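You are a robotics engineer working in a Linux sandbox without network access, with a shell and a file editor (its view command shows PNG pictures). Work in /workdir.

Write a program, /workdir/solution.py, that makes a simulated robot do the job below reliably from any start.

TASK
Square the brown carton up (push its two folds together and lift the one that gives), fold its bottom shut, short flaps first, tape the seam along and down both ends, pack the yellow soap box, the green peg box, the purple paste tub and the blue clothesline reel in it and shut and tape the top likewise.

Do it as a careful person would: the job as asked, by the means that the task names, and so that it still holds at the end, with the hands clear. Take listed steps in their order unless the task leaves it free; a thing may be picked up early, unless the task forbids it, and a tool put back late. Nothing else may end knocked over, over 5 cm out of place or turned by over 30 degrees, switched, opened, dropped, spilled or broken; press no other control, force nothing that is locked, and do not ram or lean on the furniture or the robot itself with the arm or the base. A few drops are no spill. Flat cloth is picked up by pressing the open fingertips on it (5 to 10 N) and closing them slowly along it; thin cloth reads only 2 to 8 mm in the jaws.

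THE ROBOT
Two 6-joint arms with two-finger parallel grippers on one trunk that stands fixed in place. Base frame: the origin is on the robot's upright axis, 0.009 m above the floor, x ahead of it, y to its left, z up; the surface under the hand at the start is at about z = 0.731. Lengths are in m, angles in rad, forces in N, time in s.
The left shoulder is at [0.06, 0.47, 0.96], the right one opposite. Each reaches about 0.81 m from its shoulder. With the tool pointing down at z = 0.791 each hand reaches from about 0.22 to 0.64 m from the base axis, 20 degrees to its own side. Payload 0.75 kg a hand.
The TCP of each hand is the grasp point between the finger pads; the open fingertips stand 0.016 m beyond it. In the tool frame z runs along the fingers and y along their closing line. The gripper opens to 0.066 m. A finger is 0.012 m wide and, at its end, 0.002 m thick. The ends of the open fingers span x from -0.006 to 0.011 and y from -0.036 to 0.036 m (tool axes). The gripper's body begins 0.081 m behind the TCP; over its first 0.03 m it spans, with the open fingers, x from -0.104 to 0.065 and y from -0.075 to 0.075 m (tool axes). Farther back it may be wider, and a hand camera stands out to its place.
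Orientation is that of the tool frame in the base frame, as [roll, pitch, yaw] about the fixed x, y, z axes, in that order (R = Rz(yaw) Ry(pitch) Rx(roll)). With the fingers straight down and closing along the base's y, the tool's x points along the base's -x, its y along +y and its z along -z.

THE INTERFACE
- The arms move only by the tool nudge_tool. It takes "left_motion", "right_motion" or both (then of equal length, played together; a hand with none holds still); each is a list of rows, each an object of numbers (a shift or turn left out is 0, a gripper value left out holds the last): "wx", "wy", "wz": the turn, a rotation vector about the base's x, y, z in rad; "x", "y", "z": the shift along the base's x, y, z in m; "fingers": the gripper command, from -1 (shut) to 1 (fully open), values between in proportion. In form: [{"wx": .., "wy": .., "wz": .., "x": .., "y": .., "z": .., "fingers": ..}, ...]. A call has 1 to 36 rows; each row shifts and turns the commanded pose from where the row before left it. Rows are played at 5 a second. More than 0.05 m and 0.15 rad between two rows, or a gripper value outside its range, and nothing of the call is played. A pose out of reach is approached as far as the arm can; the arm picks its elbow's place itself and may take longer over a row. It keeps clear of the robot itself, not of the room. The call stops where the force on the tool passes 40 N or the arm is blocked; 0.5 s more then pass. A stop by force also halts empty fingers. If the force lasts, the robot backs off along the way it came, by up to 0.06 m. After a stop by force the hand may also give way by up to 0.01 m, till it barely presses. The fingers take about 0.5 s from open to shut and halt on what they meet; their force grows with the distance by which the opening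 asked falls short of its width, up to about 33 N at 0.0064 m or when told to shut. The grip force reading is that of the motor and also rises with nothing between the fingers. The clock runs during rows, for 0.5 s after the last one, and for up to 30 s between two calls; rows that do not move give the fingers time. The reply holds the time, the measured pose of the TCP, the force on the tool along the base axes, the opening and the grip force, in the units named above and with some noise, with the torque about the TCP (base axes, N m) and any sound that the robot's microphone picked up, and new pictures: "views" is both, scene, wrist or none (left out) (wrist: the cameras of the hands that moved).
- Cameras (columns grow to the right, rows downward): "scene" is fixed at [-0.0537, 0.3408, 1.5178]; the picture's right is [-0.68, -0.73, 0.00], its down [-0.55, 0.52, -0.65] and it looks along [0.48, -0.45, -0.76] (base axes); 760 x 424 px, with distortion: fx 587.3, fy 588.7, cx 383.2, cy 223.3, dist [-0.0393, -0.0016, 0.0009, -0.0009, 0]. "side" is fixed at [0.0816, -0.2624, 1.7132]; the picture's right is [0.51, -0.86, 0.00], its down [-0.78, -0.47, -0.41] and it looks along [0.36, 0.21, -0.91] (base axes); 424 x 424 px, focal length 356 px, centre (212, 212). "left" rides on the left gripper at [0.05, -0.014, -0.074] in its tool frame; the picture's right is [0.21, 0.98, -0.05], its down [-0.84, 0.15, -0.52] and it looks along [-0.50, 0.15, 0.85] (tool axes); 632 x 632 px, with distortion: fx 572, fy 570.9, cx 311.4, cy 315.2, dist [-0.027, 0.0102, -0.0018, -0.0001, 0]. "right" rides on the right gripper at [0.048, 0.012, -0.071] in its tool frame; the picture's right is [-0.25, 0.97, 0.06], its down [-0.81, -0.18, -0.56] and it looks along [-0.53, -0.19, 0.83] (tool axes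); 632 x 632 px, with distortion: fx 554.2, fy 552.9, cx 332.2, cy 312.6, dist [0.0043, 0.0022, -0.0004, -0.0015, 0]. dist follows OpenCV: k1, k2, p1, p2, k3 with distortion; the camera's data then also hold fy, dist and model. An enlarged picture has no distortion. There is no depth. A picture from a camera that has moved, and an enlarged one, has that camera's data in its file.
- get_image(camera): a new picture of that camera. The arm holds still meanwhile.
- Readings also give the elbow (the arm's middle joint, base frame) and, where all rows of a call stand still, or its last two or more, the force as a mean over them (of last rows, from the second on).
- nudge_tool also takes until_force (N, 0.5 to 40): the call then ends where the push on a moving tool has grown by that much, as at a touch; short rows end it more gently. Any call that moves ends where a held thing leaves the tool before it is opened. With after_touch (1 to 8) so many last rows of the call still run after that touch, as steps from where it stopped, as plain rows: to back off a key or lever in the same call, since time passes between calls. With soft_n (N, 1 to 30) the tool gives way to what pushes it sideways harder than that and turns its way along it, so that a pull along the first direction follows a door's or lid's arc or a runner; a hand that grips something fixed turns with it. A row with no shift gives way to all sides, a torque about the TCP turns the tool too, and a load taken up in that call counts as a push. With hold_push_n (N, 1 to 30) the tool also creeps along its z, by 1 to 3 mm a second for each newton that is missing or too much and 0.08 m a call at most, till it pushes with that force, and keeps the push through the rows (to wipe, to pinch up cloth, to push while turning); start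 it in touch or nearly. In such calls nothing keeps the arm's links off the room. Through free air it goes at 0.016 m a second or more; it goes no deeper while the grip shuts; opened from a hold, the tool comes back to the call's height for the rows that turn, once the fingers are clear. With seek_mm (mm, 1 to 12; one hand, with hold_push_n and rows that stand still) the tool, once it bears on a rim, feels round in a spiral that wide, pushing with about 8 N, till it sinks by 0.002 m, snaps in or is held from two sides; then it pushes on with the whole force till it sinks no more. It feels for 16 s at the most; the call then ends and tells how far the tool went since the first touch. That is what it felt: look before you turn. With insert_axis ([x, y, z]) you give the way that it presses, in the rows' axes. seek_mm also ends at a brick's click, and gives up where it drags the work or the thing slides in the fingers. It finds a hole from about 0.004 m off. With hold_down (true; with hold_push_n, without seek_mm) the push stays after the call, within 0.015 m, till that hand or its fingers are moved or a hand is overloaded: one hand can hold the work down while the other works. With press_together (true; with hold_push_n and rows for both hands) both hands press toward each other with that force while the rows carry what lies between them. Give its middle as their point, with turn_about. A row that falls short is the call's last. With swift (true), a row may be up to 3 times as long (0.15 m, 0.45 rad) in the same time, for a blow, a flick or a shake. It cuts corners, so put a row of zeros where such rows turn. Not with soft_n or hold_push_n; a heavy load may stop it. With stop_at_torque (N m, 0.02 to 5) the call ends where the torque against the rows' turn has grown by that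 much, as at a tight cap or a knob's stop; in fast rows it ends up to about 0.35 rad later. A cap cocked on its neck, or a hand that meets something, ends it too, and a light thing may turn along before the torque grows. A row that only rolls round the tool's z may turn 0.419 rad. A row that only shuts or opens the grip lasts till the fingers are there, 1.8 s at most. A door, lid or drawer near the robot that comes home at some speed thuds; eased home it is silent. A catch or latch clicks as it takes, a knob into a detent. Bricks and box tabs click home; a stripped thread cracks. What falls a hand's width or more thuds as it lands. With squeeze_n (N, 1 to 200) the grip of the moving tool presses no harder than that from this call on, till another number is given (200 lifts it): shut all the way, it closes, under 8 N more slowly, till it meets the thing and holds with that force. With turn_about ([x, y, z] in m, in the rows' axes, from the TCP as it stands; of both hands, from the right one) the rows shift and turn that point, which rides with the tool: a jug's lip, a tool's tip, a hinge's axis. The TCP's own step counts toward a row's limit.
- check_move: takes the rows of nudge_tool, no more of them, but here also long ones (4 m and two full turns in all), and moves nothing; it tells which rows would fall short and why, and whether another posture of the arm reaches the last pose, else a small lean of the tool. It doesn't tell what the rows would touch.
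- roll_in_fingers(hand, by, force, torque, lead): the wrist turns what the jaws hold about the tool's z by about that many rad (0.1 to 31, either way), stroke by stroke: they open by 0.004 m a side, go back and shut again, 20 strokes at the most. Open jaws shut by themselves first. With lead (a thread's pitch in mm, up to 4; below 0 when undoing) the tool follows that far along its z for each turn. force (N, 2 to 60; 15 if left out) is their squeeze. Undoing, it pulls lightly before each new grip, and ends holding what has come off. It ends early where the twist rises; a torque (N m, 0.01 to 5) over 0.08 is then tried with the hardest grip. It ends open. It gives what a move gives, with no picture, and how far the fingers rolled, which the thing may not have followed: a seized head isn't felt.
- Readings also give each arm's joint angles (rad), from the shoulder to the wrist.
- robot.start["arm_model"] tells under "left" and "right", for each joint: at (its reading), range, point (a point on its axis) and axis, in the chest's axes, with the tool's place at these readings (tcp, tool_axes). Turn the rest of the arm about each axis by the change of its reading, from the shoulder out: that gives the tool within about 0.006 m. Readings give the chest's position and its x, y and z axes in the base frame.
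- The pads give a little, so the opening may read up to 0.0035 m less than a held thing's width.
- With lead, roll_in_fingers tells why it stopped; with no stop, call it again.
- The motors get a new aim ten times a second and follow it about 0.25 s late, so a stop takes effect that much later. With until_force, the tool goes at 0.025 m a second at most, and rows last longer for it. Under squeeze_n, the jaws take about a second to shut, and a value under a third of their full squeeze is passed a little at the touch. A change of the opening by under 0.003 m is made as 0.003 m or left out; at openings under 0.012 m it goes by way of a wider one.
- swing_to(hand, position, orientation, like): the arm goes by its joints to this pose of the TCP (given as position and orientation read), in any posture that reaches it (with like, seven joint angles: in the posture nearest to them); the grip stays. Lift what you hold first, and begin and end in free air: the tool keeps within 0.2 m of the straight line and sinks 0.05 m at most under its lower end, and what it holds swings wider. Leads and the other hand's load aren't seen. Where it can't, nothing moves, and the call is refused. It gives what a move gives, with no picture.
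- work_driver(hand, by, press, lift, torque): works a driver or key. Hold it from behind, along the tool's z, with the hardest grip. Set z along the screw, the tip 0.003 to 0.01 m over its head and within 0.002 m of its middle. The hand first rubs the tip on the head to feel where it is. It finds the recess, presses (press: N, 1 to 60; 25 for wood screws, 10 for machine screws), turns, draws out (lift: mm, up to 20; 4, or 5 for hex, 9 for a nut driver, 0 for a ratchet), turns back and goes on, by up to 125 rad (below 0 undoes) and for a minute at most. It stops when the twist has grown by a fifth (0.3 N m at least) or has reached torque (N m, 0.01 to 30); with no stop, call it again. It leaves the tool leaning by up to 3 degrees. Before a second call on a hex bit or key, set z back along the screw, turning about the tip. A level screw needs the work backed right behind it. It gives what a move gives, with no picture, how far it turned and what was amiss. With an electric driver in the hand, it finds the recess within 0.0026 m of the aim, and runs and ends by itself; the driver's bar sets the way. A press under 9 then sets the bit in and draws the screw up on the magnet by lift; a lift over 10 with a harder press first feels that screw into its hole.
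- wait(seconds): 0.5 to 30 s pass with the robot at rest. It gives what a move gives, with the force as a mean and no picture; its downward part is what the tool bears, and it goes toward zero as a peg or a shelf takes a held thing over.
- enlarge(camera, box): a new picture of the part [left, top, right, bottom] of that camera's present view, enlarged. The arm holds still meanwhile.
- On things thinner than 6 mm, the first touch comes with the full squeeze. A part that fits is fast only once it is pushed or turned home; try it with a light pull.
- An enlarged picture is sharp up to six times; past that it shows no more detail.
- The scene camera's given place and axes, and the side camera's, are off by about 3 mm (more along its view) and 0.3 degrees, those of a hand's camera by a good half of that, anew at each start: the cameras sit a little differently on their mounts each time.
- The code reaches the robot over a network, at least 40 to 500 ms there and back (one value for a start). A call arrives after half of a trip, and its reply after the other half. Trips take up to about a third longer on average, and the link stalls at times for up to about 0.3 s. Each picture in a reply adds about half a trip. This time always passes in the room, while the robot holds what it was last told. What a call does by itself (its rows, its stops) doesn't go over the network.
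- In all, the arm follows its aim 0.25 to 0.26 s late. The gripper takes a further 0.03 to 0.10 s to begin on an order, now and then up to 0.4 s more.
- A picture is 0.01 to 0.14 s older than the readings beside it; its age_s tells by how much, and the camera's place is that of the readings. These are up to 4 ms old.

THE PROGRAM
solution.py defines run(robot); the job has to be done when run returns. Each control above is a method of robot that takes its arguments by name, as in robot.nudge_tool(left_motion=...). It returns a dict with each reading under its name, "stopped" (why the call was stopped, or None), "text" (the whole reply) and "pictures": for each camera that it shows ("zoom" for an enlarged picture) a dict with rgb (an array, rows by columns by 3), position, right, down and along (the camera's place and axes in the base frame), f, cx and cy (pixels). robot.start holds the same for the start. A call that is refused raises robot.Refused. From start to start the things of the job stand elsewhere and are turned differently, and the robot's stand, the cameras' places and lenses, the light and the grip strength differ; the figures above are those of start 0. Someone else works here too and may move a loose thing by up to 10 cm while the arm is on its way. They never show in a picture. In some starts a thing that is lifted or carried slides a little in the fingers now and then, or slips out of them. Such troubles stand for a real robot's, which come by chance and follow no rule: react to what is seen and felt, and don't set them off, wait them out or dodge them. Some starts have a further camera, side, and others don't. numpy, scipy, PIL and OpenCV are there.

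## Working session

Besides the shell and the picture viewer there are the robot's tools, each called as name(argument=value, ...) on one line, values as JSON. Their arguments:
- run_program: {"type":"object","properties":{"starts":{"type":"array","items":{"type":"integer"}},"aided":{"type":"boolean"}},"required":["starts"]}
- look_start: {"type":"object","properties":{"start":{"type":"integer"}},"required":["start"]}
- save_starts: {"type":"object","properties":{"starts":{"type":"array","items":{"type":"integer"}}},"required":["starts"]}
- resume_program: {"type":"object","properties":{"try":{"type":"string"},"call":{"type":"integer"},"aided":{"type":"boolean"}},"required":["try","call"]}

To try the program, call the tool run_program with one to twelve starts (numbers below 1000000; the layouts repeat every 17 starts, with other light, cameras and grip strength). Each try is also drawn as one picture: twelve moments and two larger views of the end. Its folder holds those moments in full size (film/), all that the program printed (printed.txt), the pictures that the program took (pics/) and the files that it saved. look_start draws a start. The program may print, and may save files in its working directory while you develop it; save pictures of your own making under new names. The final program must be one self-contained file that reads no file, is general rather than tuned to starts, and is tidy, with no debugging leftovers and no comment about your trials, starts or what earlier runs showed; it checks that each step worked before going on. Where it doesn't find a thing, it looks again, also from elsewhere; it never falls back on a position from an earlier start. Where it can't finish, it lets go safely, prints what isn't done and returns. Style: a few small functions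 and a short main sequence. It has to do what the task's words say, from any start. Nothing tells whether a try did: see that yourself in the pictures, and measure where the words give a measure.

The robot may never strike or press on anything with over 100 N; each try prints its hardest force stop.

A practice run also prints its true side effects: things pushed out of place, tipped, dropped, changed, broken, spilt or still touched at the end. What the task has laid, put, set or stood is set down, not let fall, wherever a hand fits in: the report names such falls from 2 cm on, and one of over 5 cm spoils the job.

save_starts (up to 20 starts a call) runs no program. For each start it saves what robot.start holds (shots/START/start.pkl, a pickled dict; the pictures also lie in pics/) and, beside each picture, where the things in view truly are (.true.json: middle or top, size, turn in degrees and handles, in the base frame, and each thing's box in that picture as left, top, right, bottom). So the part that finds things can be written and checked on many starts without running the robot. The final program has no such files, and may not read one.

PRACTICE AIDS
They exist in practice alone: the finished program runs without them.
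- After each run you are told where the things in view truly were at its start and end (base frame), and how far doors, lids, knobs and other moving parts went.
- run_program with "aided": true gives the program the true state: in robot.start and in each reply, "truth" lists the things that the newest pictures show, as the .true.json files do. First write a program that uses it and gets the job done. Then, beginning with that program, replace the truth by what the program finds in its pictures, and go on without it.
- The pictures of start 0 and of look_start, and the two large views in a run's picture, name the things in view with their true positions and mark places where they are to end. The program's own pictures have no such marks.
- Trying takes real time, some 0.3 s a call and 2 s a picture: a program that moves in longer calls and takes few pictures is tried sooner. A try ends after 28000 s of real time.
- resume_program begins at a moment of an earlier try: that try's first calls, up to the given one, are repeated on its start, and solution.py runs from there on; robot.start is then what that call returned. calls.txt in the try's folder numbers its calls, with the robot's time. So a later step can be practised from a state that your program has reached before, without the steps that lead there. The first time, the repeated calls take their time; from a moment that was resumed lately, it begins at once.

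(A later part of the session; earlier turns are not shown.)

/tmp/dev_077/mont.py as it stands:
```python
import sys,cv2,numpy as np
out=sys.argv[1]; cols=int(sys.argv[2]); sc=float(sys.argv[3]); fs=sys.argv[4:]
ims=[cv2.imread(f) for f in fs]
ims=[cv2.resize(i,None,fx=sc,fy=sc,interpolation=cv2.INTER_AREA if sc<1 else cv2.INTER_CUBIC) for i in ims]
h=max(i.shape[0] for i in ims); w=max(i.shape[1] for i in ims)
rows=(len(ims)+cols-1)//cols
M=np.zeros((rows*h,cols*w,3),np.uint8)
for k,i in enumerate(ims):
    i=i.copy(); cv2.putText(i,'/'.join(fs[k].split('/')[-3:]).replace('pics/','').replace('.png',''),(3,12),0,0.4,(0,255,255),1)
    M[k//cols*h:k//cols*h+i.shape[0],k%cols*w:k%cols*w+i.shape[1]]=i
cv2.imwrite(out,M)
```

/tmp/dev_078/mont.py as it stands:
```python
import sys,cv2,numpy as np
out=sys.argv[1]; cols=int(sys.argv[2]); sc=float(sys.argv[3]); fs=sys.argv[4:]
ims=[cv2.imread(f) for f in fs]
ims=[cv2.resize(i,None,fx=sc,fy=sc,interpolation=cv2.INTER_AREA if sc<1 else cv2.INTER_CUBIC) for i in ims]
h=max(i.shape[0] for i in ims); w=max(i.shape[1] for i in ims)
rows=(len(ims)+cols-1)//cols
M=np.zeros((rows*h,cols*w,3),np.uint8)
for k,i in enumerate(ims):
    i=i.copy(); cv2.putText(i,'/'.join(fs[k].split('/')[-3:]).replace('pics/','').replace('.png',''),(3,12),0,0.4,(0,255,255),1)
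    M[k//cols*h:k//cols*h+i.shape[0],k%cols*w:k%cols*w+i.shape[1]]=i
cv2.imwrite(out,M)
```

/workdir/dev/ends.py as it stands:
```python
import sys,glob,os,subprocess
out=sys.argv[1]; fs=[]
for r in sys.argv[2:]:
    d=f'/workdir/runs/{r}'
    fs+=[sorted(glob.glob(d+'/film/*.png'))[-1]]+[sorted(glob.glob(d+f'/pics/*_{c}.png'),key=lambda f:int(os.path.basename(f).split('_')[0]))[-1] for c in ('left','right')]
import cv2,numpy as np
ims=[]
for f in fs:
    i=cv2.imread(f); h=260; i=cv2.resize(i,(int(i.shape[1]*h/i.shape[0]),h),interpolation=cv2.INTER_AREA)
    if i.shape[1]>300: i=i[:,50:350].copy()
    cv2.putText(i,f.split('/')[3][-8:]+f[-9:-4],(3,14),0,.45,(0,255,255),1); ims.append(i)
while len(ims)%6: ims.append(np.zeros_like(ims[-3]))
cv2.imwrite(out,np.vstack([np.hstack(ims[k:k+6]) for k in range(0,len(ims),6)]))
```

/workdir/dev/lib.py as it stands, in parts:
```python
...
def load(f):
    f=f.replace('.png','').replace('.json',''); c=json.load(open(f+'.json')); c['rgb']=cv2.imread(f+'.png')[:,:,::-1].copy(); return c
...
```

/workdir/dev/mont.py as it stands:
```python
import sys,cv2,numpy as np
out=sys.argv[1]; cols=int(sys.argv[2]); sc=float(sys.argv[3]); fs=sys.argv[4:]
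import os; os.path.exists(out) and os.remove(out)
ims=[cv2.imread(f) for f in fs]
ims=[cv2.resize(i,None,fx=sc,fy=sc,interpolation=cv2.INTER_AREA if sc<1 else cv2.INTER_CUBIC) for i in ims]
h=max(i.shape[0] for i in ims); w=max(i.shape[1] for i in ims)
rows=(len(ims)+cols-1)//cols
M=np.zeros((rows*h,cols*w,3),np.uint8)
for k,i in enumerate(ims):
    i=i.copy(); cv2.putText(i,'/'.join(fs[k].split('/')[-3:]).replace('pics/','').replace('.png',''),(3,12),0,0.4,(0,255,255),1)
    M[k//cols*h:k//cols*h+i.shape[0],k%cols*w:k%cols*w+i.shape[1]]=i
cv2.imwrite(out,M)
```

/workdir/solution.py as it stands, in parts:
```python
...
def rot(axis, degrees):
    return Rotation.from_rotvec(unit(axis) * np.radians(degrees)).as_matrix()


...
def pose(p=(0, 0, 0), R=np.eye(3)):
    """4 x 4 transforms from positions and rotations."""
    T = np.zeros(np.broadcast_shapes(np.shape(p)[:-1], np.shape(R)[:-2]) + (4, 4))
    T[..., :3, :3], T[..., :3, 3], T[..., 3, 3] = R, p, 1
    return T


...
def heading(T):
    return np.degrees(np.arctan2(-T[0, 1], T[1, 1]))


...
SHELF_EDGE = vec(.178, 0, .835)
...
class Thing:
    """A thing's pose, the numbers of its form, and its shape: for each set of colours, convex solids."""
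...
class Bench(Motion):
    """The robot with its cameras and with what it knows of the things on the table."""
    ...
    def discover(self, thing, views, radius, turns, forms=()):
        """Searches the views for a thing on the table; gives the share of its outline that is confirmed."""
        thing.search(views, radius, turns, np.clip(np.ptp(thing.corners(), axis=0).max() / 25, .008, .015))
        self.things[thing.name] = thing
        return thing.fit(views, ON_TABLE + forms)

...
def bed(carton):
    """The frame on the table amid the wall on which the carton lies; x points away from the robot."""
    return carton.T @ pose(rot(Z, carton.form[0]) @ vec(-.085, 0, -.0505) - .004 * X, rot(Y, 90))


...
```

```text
truly, at the end (base frame, m): brown carton middle [0.491, -0.179, 0.787], turned -71.0 degrees; yellow soap box middle [0.346, -0.165, 0.76], turned -71.0 degrees; brown carton inside top [0.409, -0.207, 0.743], turned -71.0 degrees; green peg box middle [0.429, -0.139, 0.762], turned 108.0 degrees; purple paste tub middle [0.461, -0.211, 0.76], turned -131.0 degrees; blue clothesline reel middle [0.366, -0.239, 0.758], turned -66.0 degrees; red tape gun middle [0.483, -0.527, 0.764], turned 48.0 degrees; brown carton right wall middle [0.449, -0.325, 0.787], turned to 88.3 degrees (shut 90.0, open 0.0); brown carton left wall middle [0.37, -0.094, 0.787], turned to 88.3 degrees (shut 90.0, open 0.0); brown carton right top flap middle [0.434, -0.284, 0.832], turned to 93.2 degrees (shut 90.0, open 0.0); brown carton left top flap middle [0.385, -0.135, 0.834], turned to 90.0 degrees (shut 90.0, open 0.0); brown carton back top flap middle [0.369, -0.226, 0.838], turned to 90.2 degrees (shut 90.0, open 0.0); brown carton back wall middle [0.328, -0.24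, 0.787], turned to 91.7 degrees (shut 90.0, open 0.0); brown carton right bottom flap middle [0.434, -0.284, 0.74], turned to 89.7 degrees (shut 90.0, open 0.0); brown carton left bottom flap middle [0.385, -0.135, 0.74], turned to 89.7 degrees (shut 90.0, open 0.0); brown carton front top flap middle [0.45, -0.193, 0.838], turned to 90.2 degrees (shut 90.0, open 0.0)
truly, parts that move: brown carton left bottom flap turns from 90 (shut) to 0 (open) degrees: 0 at the start, 0 to 102.9 on the way, 89.7 at the end; brown carton left wall turns from 90 (shut) to 0 (open) degrees: 2 at the start, 2 to 135 on the way, 88.3 at the end; brown carton front bottom flap turns from 90 (shut) to 0 (open) degrees: 0 at the start, 0 to 90.3 on the way, 90 at the end; brown carton left top flap turns from 90 (shut) to 0 (open) degrees: 0 at the start, 0 to 95.8 on the way, 90 at the end; brown carton back bottom flap turns from 90 (shut) to 0 (open) degrees: 0 at the start, -11.1 to 90.3 on the way, 90 at the end; brown carton front top flap turns from 90 (shut) to 0 (open) degrees: 0 at the start, 0 to 90.3 on the way, 90.2 at the end; brown carton back wall turns from 90 (shut) to 0 (open) degrees: 178 at the start, 45 to 178 on the way, 91.7 at the end; brown carton back top flap turns from 90 (shut) to 0 (open) degrees: 0 at the start, -0.2 to 90.3 on the way, 90.2 at the end

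start 157: the program ran to its end; ended at 1702 s after 950 calls; force stops 0; side effects: none; picture: runs/140_start157/film.png
truly, at the start (base frame, m): brown carton middle [0.425, -0.099, 0.738], turned -49.0 degrees; yellow soap box middle [0.351, 0.234, 0.766], turned 105.0 degrees; brown carton inside top [0.391, -0.128, 0.825], turned -49.0 degrees; green peg box middle [0.462, 0.274, 0.768], turned -63.0 degrees; purple paste tub middle [0.319, 0.146, 0.768], turned 121.0 degrees; blue clothesline reel middle [0.262, 0.195, 0.767], turned 159.0 degrees; brown carton left bottom flap middle [0.334, -0.131, 0.745], turned to 0.0 degrees (shut 90.0, open 0.0); brown carton front bottom flap middle [0.354, -0.16, 0.738], turned to 0.0 degrees (shut 90.0, open 0.0); brown carton left wall middle [0.402, -0.072, 0.745], turned to 2.0 degrees (shut 90.0, open 0.0); brown carton back bottom flap middle [0.464, -0.289, 0.748], turned to 0.0 degrees (shut 90.0, open 0.0); goods board middle [0.37, 0.233, 0.742], turned 131.0 degrees; brown carton back wall middle [0.536, -0.228, 0.748], turned to 178.0 degrees (shut 90.0, open 0.0); brown carton right bottom flap middle [0.49, -0.313, 0.741], turned to -0.0 degrees (shut 90.0, open 0.0); brown carton left top flap middle [0.47, -0.014, 0.745], turned to 0.0 degrees (shut 90.0, open 0.0); brown carton front top flap middle [0.496, -0.038, 0.738], turned to 0.0 degrees (shut 90.0, open 0.0); brown carton right wall middle [0.559, -0.254, 0.741], turned to 2.0 degrees (shut 90.0, open 0.0)
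truly, at the end (base frame, m): brown carton middle [0.478, -0.168, 0.789], turned -71.0 degrees; yellow soap box middle [0.33, -0.156, 0.761], turned 110.0 degrees; green peg box middle [0.412, -0.129, 0.763], turned 106.0 degrees; purple paste tub middle [0.438, -0.202, 0.761], turned 73.0 degrees; blue clothesline reel middle [0.358, -0.232, 0.761], turned -53.0 degrees; brown carton left wall middle [0.357, -0.084, 0.789], turned to 88.0 degrees (shut 90.0, open 0.0); brown carton right top flap middle [0.422, -0.274, 0.835], turned to 91.4 degrees (shut 90.0, open 0.0); brown carton left top flap middle [0.372, -0.124, 0.836], turned to 90.0 degrees (shut 90.0, open 0.0); brown carton right wall middle [0.437, -0.314, 0.789], turned to 88.0 degrees (shut 90.0, open 0.0); goods board middle [0.37, 0.233, 0.742], turned 131.0 degrees; brown carton back top flap middle [0.357, -0.216, 0.839], turned to 90.2 degrees (shut 90.0, open 0.0); brown carton back wall middle [0.316, -0.23, 0.789], turned to 92.0 degrees (shut 90.0, open 0.0); brown carton right bottom flap middle [0.422, -0.274, 0.742], turned to 89.7 degrees (shut 90.0, open 0.0); brown carton left bottom flap middle [0.372, -0.124, 0.742], turned to 89.7 degrees (shut 90.0, open 0.0); brown carton front top flap middle [0.437, -0.182, 0.839], turned to 90.2 degrees (shut 90.0, open 0.0); brown carton back bottom flap middle [0.357, -0.216, 0.738], turned to 90.0 degrees (shut 90.0, open 0.0)
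truly, parts that move: brown carton left bottom flap turns from 90 (shut) to 0 (open) degrees: 0 at the start, 0 to 102 on the way, 89.7 at the end; brown carton front bottom flap turns from 90 (shut) to 0 (open) degrees: 0 at the start, 0 to 90.3 on the way, 90 at the end; brown carton left wall turns from 90 (shut) to 0 (open) degrees: 2 at the start, 2 to 134 on the way, 88 at the end; brown carton back bottom flap turns from 90 (shut) to 0 (open) degrees: 0 at the start, -6.9 to 90.3 on the way, 90 at the end; brown carton back wall turns from 90 (shut) to 0 (open) degrees: 178 at the start, 46 to 178 on the way, 92 at the end; brown carton right bottom flap turns from 90 (shut) to 0 (open) degrees: -0 at the start, -0 to 152.7 on the way, 89.7 at the end; brown carton left top flap turns from 90 (shut) to 0 (open) degrees: 0 at the start, 0 to 90 on the way, 90 at the end; brown carton front top flap turns from 90 (shut) to 0 (open) degrees: 0 at the start, 0 to 90.3 on the way, 90.2 at the end

start 158: the program ran to its end; ended at 1865 s after 879 calls; force stops 0; side effects: none; picture: runs/140_start158/film.png
truly, at the start (base frame, m): brown carton middle [0.429, -0.085, 0.744], turned -92.0 degrees; yellow soap box middle [0.455, 0.213, 0.772], turned 85.0 degrees; brown carton inside top [0.385, -0.084, 0.831], turned -92.0 degrees; green peg box middle [0.558, 0.206, 0.774], turned -37.0 degrees; purple paste tub middle [0.629, 0.265, 0.774], turned 51.0 degrees; blue clothesline reel middle [0.656, 0.163, 0.774], turned 21.0 degrees; brown carton left bottom flap middle [0.341, -0.047, 0.751], turned to 0.0 degrees (shut 90.0, open 0.0); brown carton front bottom flap middle [0.336, -0.082, 0.744], turned to 0.0 degrees (shut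 90.0, open 0.0); brown carton left wall middle [0.431, -0.05, 0.751], turned to 2.0 degrees (shut 90.0, open 0.0); brown carton back bottom flap middle [0.329, -0.252, 0.754], turned to 0.0 degrees (shut 90.0, open 0.0); brown carton back wall middle [0.423, -0.255, 0.754], turned to 178.0 degrees (shut 90.0, open 0.0); brown carton left top flap middle [0.52, -0.054, 0.751], turned to 0.0 degrees (shut 90.0, open 0.0); brown carton front top flap middle [0.523, -0.089, 0.744], turned to 0.0 degrees (shut 90.0, open 0.0); brown carton back top flap middle [0.517, -0.259, 0.754], turned to 0.0 degrees (shut 90.0, open 0.0); carton leaflet middle [0.736, -0.197, 0.875], turned -89.0 degrees
truly, at the end (base frame, m): brown carton middle [0.472, -0.187, 0.795], turned -74.0 degrees; brown carton left wall middle [0.355, -0.096, 0.795], turned to 88.3 degrees (shut 90.0, open 0.0); red tape gun middle [0.471, -0.505, 0.771], turned -27.0 degrees; brown carton right top flap middle [0.41, -0.289, 0.838], turned to 94.6 degrees (shut 90.0, open 0.0); brown carton right wall middle [0.423, -0.33, 0.795], turned to 88.3 degrees (shut 90.0, open 0.0); brown carton left top flap middle [0.368, -0.137, 0.842], turned to 90.0 degrees (shut 90.0, open 0.0); brown carton back top flap middle [0.348, -0.228, 0.845], turned to 90.2 degrees (shut 90.0, open 0.0); brown carton back wall middle [0.306, -0.24, 0.795], turned to 91.7 degrees (shut 90.0, open 0.0); brown carton left bottom flap middle [0.368, -0.137, 0.748], turned to 89.7 degrees (shut 90.0, open 0.0); brown carton right bottom flap middle [0.41, -0.289, 0.748], turned to 89.7 degrees (shut 90.0, open 0.0); brown carton front top flap middle [0.43, -0.199, 0.845], turned to 90.3 degrees (shut 90.0, open 0.0); goods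 board middle [0.553, 0.207, 0.749], turned -85.0 degrees; brown carton front bottom flap middle [0.43, -0.199, 0.744], turned to 90.0 degrees (shut 90.0, open 0.0)
truly, parts that move: brown carton left bottom flap turns from 90 (shut) to 0 (open) degrees: 0 at the start, 0 to 102 on the way, 89.7 at the end; brown carton front bottom flap turns from 90 (shut) to 0 (open) degrees: 0 at the start, 0 to 90.3 on the way, 90 at the end; brown carton left wall turns from 90 (shut) to 0 (open) degrees: 2 at the start, 2 to 134.6 on the way, 88.3 at the end; brown carton back bottom flap turns from 90 (shut) to 0 (open) degrees: 0 at the start, -12.1 to 90.3 on the way, 90 at the end; brown carton back wall turns from 90 (shut) to 0 (open) degrees: 178 at the start, 45.4 to 178 on the way, 91.7 at the end; brown carton left top flap turns from 90 (shut) to 0 (open) degrees: 0 at the start, 0 to 101.1 on the way, 90 at the end; brown carton front top flap turns from 90 (shut) to 0 (open) degrees: 0 at the start, -0.1 to 90.3 on the way, 90.3 at the end; brown carton back top flap turns from 90 (shut) to 0 (open) degrees: 0 at the start, -0.3 to 90.3 on the way, 90.2 at the end

start 159: the program ran to its end; ended at 2204 s after 1044 calls; force stops 0; side effects: none; picture: runs/140_start159/film.png
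truly, at the start (base frame, m): brown carton middle [0.413, 0.004, 0.74], turned -94.0 degrees; yellow soap box middle [0.679, 0.199, 0.767], turned 80.0 degrees; brown carton inside top [0.368, 0.007, 0.827], turned -94.0 degrees; green peg box middle [0.605, 0.246, 0.769], turned -109.0 degrees; purple paste tub middle [0.51, 0.189, 0.768], turned 122.0 degrees; blue clothesline reel middle [0.516, 0.293, 0.769], turned -163.0 degrees; brown carton front bottom flap middle [0.319, 0.01, 0.74], turned to -0.1 degrees (shut 90.0, open 0.0); brown carton back bottom flap middle [0.307, -0.159, 0.75], turned to 0.1 degrees (shut 90.0, open 0.0); brown carton left bottom flap middle [0.326, 0.045, 0.747], turned to 0.1 degrees (shut 90.0, open 0.0); brown carton back wall middle [0.401, -0.166, 0.75], turned to 178.0 degrees (shut 90.0, open 0.0); brown carton left wall middle [0.415, 0.039, 0.747], turned to 2.0 degrees (shut 90.0, open 0.0); brown carton front top flap middle [0.506, -0.003, 0.74], turned to -0.1 degrees (shut 90.0, open 0.0); brown carton back top flap middle [0.494, -0.172, 0.75], turned to 0.1 degrees (shut 90.0, open 0.0); brown carton left top flap middle [0.505, 0.032, 0.747], turned to 0.1 degrees (shut 90.0, open 0.0); goods board middle [0.602, 0.23, 0.744], turned 73.0 degrees; carton leaflet middle [0.714, -0.162, 0.871], turned -92.0 degrees
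truly, at the end (base frame, m): brown carton middle [0.482, -0.186, 0.791], turned -73.0 degrees; red tape gun middle [0.378, -0.512, 0.767], turned -34.0 degrees; brown carton left wall middle [0.363, -0.096, 0.791], turned to 89.4 degrees (shut 90.0, open 0.0); brown carton right top flap middle [0.422, -0.288, 0.836], turned to 92.7 degrees (shut 90.0, open 0.0); brown carton left top flap middle [0.376, -0.137, 0.838], turned to 89.9 degrees (shut 90.0, open 0.0); brown carton right wall middle [0.435, -0.329, 0.791], turned to 89.4 degrees (shut 90.0, open 0.0); brown carton back top flap middle [0.358, -0.226, 0.841], turned to 90.2 degrees (shut 90.0, open 0.0); brown carton back wall middle [0.316, -0.239, 0.791], turned to 90.6 degrees (shut 90.0, open 0.0); brown carton right bottom flap middle [0.422, -0.288, 0.744], turned to 89.7 degrees (shut 90.0, open 0.0); brown carton front top flap middle [0.44, -0.199, 0.841], turned to 90.2 degrees (shut 90.0, open 0.0); goods board middle [0.602, 0.23, 0.744], turned 73.0 degrees
truly, parts that move: brown carton front bottom flap turns from 90 (shut) to 0 (open) degrees: -0.1 at the start, -0.1 to 90.3 on the way, 90 at the end; brown carton back bottom flap turns from 90 (shut) to 0 (open) degrees: 0.1 at the start, -11.4 to 90.3 on the way, 90 at the end; brown carton left bottom flap turns from 90 (shut) to 0 (open) degrees: 0.1 at the start, 0.1 to 101.9 on the way, 89.7 at the end; brown carton back wall turns from 90 (shut) to 0 (open) degrees: 178 at the start, 45 to 178 on the way, 90.6 at the end; brown carton left wall turns from 90 (shut) to 0 (open) degrees: 2 at the start, 2 to 135 on the way, 89.4 at the end; brown carton front top flap turns from 90 (shut) to 0 (open) degrees: -0.1 at the start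, -0.1 to 90.3 on the way, 90.2 at the end; brown carton back top flap turns from 90 (shut) to 0 (open) degrees: 0.1 at the start, -0.9 to 90.3 on the way, 90.2 at the end; brown carton left top flap turns from 90 (shut) to 0 (open) degrees: 0.1 at the start, 0.1 to 101.4 on the way, 89.9 at the end
```

```bash
cd /workdir; ls runs/140_start151/pics | grep png | head -14 | tr '\n' ' '; cd runs/140_start151/pics; python3 /workdir/dev/mont.py /tmp/m.png 4 .5 $(ls | grep png | head -8); cd /workdir; sed -n 1,150p dev/vision.py; sed -n 184,200p dev/vision.py; sed -n 215,262p dev/vision.py
```

```text
000_left.png 000_right.png 000_scene.png 000_side.png 004_scene.png 005_side.png 006_left.png 007_right.png 009_scene.png 010_side.png 011_left.png 012_right.png 015_scene.png 016_side.png from core import *

# ---------------------------------------------------------------- seeing

COLOURS = dict(grey=(0, 0), table=(-.25, -.15), brown=(.22, -.36), orange=(.5, -.8), red=(.85, -.25),
               yellow=(.17, -1.), green=(-.65, -.38), blue=(-.4, .5), purple=(.33, .55))
SHELF_EDGE = vec(.178, 0, .835)
FACETS = 20
BRIGHT = 90
CHROMAS = np.float32(list(COLOURS.values()))


def twist(values):
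    """A small change of pose: a shift and a rotation vector."""
    return pose(values[:3], Rotation.from_rotvec(values[3:6]).as_matrix())


def colour_distances(chroma):
    return np.stack([np.hypot(chroma[..., 0] - red, chroma[..., 1] - blue) for red, blue in CHROMAS])


def sample(image, uv):
    """The image's values at the pixel positions uv; 0 outside it."""
    return ndimage.map_coordinates(image, [uv[..., 1], uv[..., 0]], order=1)


def covers(balls, eye, rays):
    """Which rays from the eye pass through one of the balls, or close by."""
    centres, radii = balls[0][0] - eye, balls[1]
    far = norm(centres, axis=1)
    sines = (radii + np.minimum(.08 * far, .03)) / far
    return (unit(rays) @ unit(centres[sines < .9]).T > np.sqrt(1 - sines[sines < .9] ** 2)).any(-1)


def screened(eye, points, blocks):
    """Which points lie behind one of the blocks, as seen from the eye."""
    hit = np.zeros(points.shape[:-1], bool)
    for T, half in blocks:
        half = np.r_[half[:3 - len(half)], half]
        start, way = (eye - T[:3, 3]) @ T[:3, :3], (points - eye) @ T[:3, :3] + 1e-9
        enter, leave = np.sort([(-half - start) / way, (half - start) / way], 0)
        hit |= enter.max(-1, initial=0) < leave.min(-1, initial=1)
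    return hit


class View:
    """A picture, freed of distortion and colour cast, as the logarithms of red and of blue over green."""

    def __init__(self, camera, picture):
        self.camera = camera
        self.T = pose(picture['position'], np.transpose([picture[axis] for axis in ('right', 'down', 'along')]))
        self.focal, self.centre = vec(picture['f'], picture.get('fy', picture['f'])), vec(picture['cx'], picture['cy']) - .5
        lens = np.vstack([np.c_[np.diag(self.focal), self.centre], Z])
        self.rgb = cv2.undistort(np.asarray(picture['rgb']), lens, vec(*picture.get('dist', [0] * 5)))
        light = np.log(cv2.GaussianBlur(self.rgb.astype(np.float32), (0, 0), 1) + 4)
        self.chroma = light[..., ::2] - light[..., 1:2]
        for _ in range(4):
            some = self.chroma[::6, ::6]
            nearest = colour_distances(some).argmin(0)
            casts = [np.median(some[nearest == i], 0) - CHROMAS[i] for i in range(3) if np.mean(nearest == i) > .02]
            self.chroma -= np.mean(casts or [0], 0).astype(np.float32)
        self.hidden, self.blocks = np.zeros(light.shape[:2], bool), {}

    def project(self, points, T=None):
        T = self.T if T is None else T
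        local = (points - T[:3, 3]) @ T[:3, :3]
        return local[..., :2] / np.maximum(local[..., 2:], .005) * self.focal + self.centre

    def hide(self, arms):
        """Marks where the arms' balls and the robot's shelf lie in the picture."""
        rows, columns = np.mgrid[4:self.hidden.shape[0]:8, 4:self.hidden.shape[1]:8]
        rays = np.dstack([(np.dstack([columns, rows]) - self.centre) / self.focal, np.ones(rows.shape)]) @ self.T[:3, :3].T
        x, _, z = self.T[:3, 3] - SHELF_EDGE - .008
        covered = [rays @ (-z, 0, x) > 0] + [covers(balls, self.T[:3, 3], rays) for balls in arms]
        self.hidden = cv2.resize(np.uint8(np.any(covered[int(x > 0):], 0)), self.hidden.shape[::-1]) > 0

    def hulls(self, solids):
        """The area that the convex solids cover, and the corners that bound each, counted through all solids."""
        mask, hulls, first = np.zeros(self.hidden.shape, np.uint8), [], 0
        for solid in solids:
            depth = (solid - self.T[:3, 3]) @ self.T[:3, 2] - .015
            cuts = [(a * db - b * da) / (db - da) for (a, da), (b, db) in
                    product(zip(solid[depth > 0], depth[depth > 0]), zip(solid[depth <= 0], depth[depth <= 0]))]
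            if depth.max() > 0:
                uv = self.project(np.vstack([solid[depth > 0], *cuts])).astype(np.float32)
                hull = cv2.convexHull(uv, returnPoints=False)[:, 0]
                cv2.fillConvexPoly(mask, np.int32(uv[hull] * 8), 1, shift=3)
                hulls += [] if cuts else [first + hull]
            first += len(solid)
        return mask, hulls

    def evidence(self, colours, rivals=()):
        """For each pixel: 1 if it has one of the colours, -1 if not, 0 on the robot and on rivals of like colour."""
        distances = colour_distances(self.chroma)
        wanted = np.isin(list(COLOURS), colours.split())
        evidence = np.clip((distances[~wanted].min(0) - distances[wanted].min(0)) / .1, -1, 1)
        evidence[self.hidden & (distances.argmin(0) == 0) & (self.rgb[..., 0] < BRIGHT)] = 0
        evidence[(cv2.dilate(self.hulls(rivals)[0], np.ones((7, 7))) > 0) & (evidence > 0)] = 0
        return evidence


class Outline:
    """Points along the outline of convex solids in a view, with their outward normals."""

    def __init__(self, view, solids, screens=()):
        mask, hulls = view.hulls(solids)
        corners = view.project(np.concatenate(solids))
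        ends = np.concatenate([np.c_[hull, np.roll(hull, -1)] for hull in hulls] + [np.zeros((0, 2), int)])
        along = corners[ends[:, 1]] - corners[ends[:, 0]]
        spans = norm(np.subtract(*np.concatenate(solids)[ends.T]), axis=1)
        counts = np.r_[0, np.cumsum(np.minimum(norm(along, axis=1) / 5, spans / .003))]
        at = np.interp(np.arange(.2, counts[-1]), counts, np.arange(len(counts)))
        self.ends, self.share = ends[at.astype(int)], at[:, None] % 1
        normals = unit(along[at.astype(int)] @ [[0, -1], [1, 0]])
        uv = view.project(self.points(solids))
        keep = sample(1. - mask, uv + 3 * normals) * sample(1. - mask, uv + 7 * normals) > .9
        keep &= ~screened(view.T[:3, 3], self.points(solids), screens)
        self.ends, self.share, self.uv, self.normals = self.ends[keep], self.share[keep], uv[keep], normals[keep]
        self.scale = view.focal[0] / ((self.points(solids) - view.T[:3, 3]) @ view.T[:3, 2])
        self.slack = np.hypot(.001 * self.scale, .003 * view.focal[0])

    def points(self, solids):
        corners = np.concatenate(solids)
        return corners[self.ends[:, 0]] * (1 - self.share) + corners[self.ends[:, 1]] * self.share

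    def match(self, evidence, reach):
        """Finds, up to `reach` metres across the outline, where the evidence drops."""
        pixels = np.clip(reach * self.scale, 2 * self.slack + 1, 90)[:, None]
        steps = np.arange(-int(pixels.max(initial=0)) - 5, int(pixels.max(initial=0)) + 6)
        across = sample(evidence, self.uv[:, None] + steps[:, None] * self.normals[:, None])
        smooth = ndimage.uniform_filter1d(across, 3)
        drop = np.minimum(smooth[:, 2:-8], -smooth[:, 8:-2]) - .2 * np.abs(across[:, 5:-5])
        drop = np.where(np.abs(steps[5:-5]) <= pixels, drop - .3 * np.abs(steps[5:-5]) / pixels, -1)
        best = np.arange(len(drop)), drop.argmax(1) + 5
        self.found = drop.max(1) > .25
        self.shift = steps[best[1]] + 2.5 * ndimage.uniform_filter1d(across, 5)[best]
        middle = len(steps) // 2
        self.wrong = ~self.found & ((smooth[:, middle - 4] < -.5) | (smooth[:, middle + 4] > .5))

    def misses(self, uv):
        return (((uv - self.uv) * self.normals).sum(1) - self.shift)[self.found]


class Thing:
    """A thing's pose, the numbers of its form, and its shape: for each set of colours, convex solids."""

    def __init__(self, name, shape, T, form=(), rivals=()):
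        self.name, self.shape, self.T, self.form, self.rivals = name, shape, T, vec(*form), rivals
        self.hand = self.grip = self.home = self.backdrop = None
        self.astray, self.support = False, 0
    def clues(self, views):
        rivals = [solid for rival in self.rivals for solid in rival.solids()]
        clues = [(view, colours, view.evidence(colours, rivals)) for view in views for colours in self.layers()]
        for view, colours, evidence in clues[1::2] if self.backdrop else ():  # in a glare the tape looks brown
            glare = view.evidence(colours + ' brown', [solid for thing in self.backdrop for solid in thing.solids()])
            evidence[(glare > 0) & (view.rgb[..., 0] > BRIGHT)] = 1
        for view, _, evidence in clues if self.name in GOODS else ():
            lettering = int(.005 * view.focal[0] / norm(self.T[:3, 3] - view.T[:3, 3])) * 2 + 1
            evidence[:] = cv2.morphologyEx(evidence, cv2.MORPH_CLOSE, np.ones((lettering, lettering)))
        return clues

    def search(self, views, radius, turns, margin):
        """Shifts and turns the thing on the table to where its outline best parts its colours from the others."""
        steps = np.arange(-radius, radius + 1e-6, margin)
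        shifts = np.array([(x, y, 0) for x in steps for y in steps])
        clues, options = self.clues(views), []
        for turn in np.radians(turns):
        `spread` tells how uncertain the shift, the turn and each number of the form are. Any further entries belong to
        the function `cameras`, which puts the views where such numbers say.
        """
        own = 6 + len(self.form)
        spread = np.r_[spread, np.full(max(0, own - len(spread)), .004 * (self.name in GOODS))]
        spread[3:5] += .08 * self.is_overturned()
        scales, clues = np.diag(spread)[spread > 0], self.clues(views)
        x = np.zeros(len(scales))

        def arrange(x):
            if cameras:
                cameras((x @ scales)[own:])
            return self.layers(x @ scales)

        def residuals(x):
            layers = arrange(x)
            return np.concatenate([line.misses(view.project(line.points(layers[colours])))
                                   for line, (view, colours, _) in zip(lines, clues)])

        for span in np.r_[np.geomspace(reach, .004, 6), .003, .003]:
            layers = arrange(x)
            lines = [self.outline(view, layers[colours]) for view, colours, _ in clues]
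            for line, clue in zip(lines, clues):
                line.slack[:] = 1 if cameras and not self.hand else line.slack
                line.match(clue[2], span)
            misses, step = residuals(x), 0 * x
            slopes = np.transpose([(residuals(x + d) - misses) / 1e-4 for d in 1e-4 * np.eye(len(x))])
            slack, scale = np.hstack([(line.slack[line.found], line.scale[line.found]) for line in lines])
            for tolerance in np.outer((3, 2, 1, 1, 1), np.maximum(span * scale / 4, slack)):
                weighted = slopes.T / (4 * slack * (1 + ((misses + slopes @ step) / tolerance) ** 2)) ** 2
                step = -np.linalg.solve(weighted @ slopes + np.eye(len(x)), weighted @ misses + x)
            x = x + step
        arrange(x)
        self.T, self.form = self.changed(x @ scales)
        for line, clue in zip(lines, clues):
            line.match(clue[2], .003 if cameras else .006)
        found, wrong = (sum(getattr(line, kind).sum() for line in lines) for kind in ('found', 'wrong'))
        self.support = found - wrong
        return found / (found + wrong + 5)


# ---------------------------------------------------------------- the things' shapes

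def cuboid(low, high):
    return np.array(list(product(*zip(low, high))), float)


def cylinder(x, y, radius, low, high):
```

View /tmp/m.png

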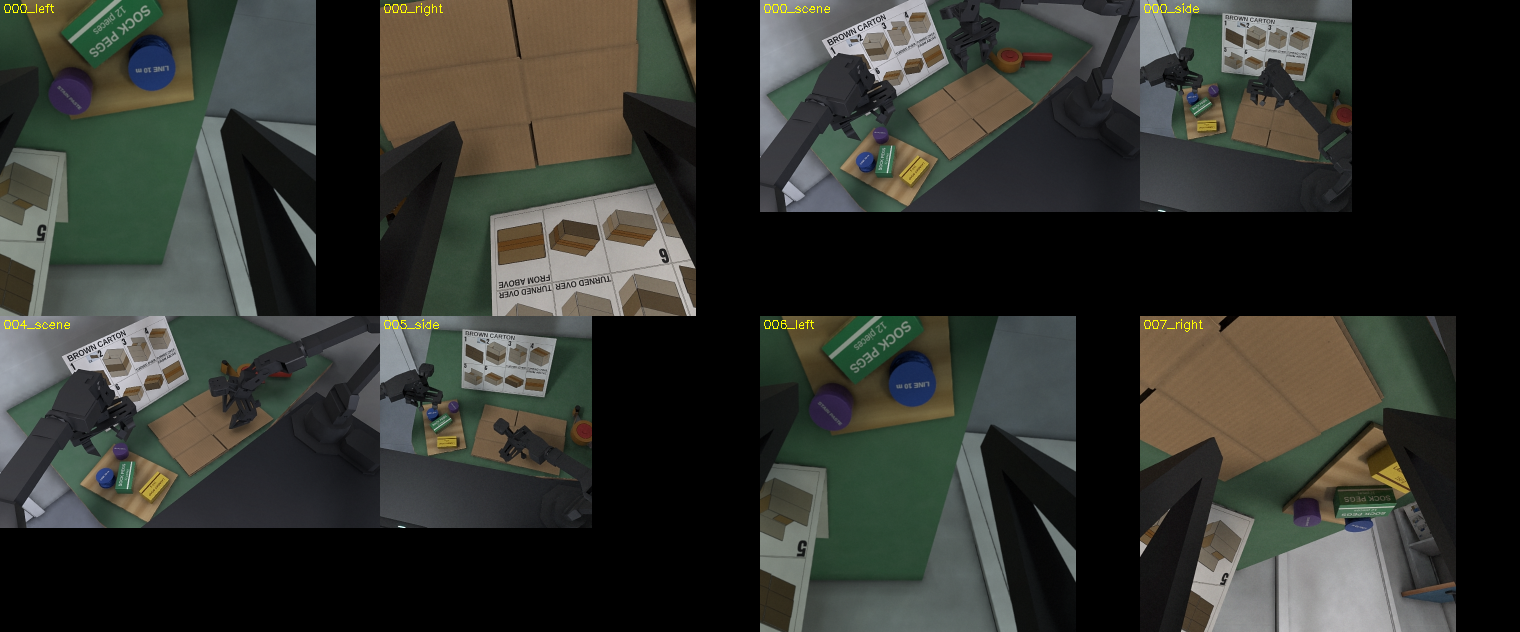

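save_starts(starts=[151])

```text
shots/151: start.pkl, pics/000_scene.true.json, pics/000_right.true.json, pics/000_left.true.json, pics/000_side.true.json
```

```bash
cd /workdir; for d in runs/140_start*; do echo -n "$(basename $d | cut -c10-) $(date -r $d/solution.py +%H:%M)-$(date -r $d/film.png +%H:%M) | "; done; echo; ls shots | wc -l; cd dev; cat > t70.py <<'E'
import pickle,sys,json,glob
from job3 import *
class R: pass
for n in sys.argv[1:]:
    r=R(); r.start=pickle.load(open(f'../shots/{n}/start.pkl','rb')); b=Bench(r); first=list(b.first.values())
    for dz in (0,):
        carton = Thing('carton', carton_shape, pose(SHELF_EDGE + (.17, -.2, -.088), rot(Y, -90)), (-88, 0, 0, 0, 0, 0))
        q=b.discover(carton, first, .25, range(-48, 49, 8)); F=bed(carton)
        board = Thing('board', board_shape, F @ pose((.08, .27, 0)), (.28, .183), [carton])
        q2=b.discover(board, first, .15, range(-30, 31, 10))
        print(n,round(q,2),carton.support,F[:3,3].round(3),round(heading(F)),'board',round(q2,2),board.T[:3,3].round(3))
E
python3 t70.py 151; cd ..; python3 dev/ends.py /tmp/e1.png 140_start{148,149,150,152,153,154,155,156,157,158,159}
```

```text
148 07:35-00:00 | 149 07:36-00:00 | 150 07:36-00:00 | 151 07:36-00:00 | 152 07:36-00:00 | 153 07:36-00:00 | 154 07:36-00:00 | 155 07:35-00:00 | 156 07:35-00:00 | 157 07:36-00:00 | 158 07:35-00:00 | 159 07:36-00:00 | 
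38
151 0.41 -131 [0.362 0.096 0.74 ] 23 board 0.0 [0.327 0.515 0.74 ]
```

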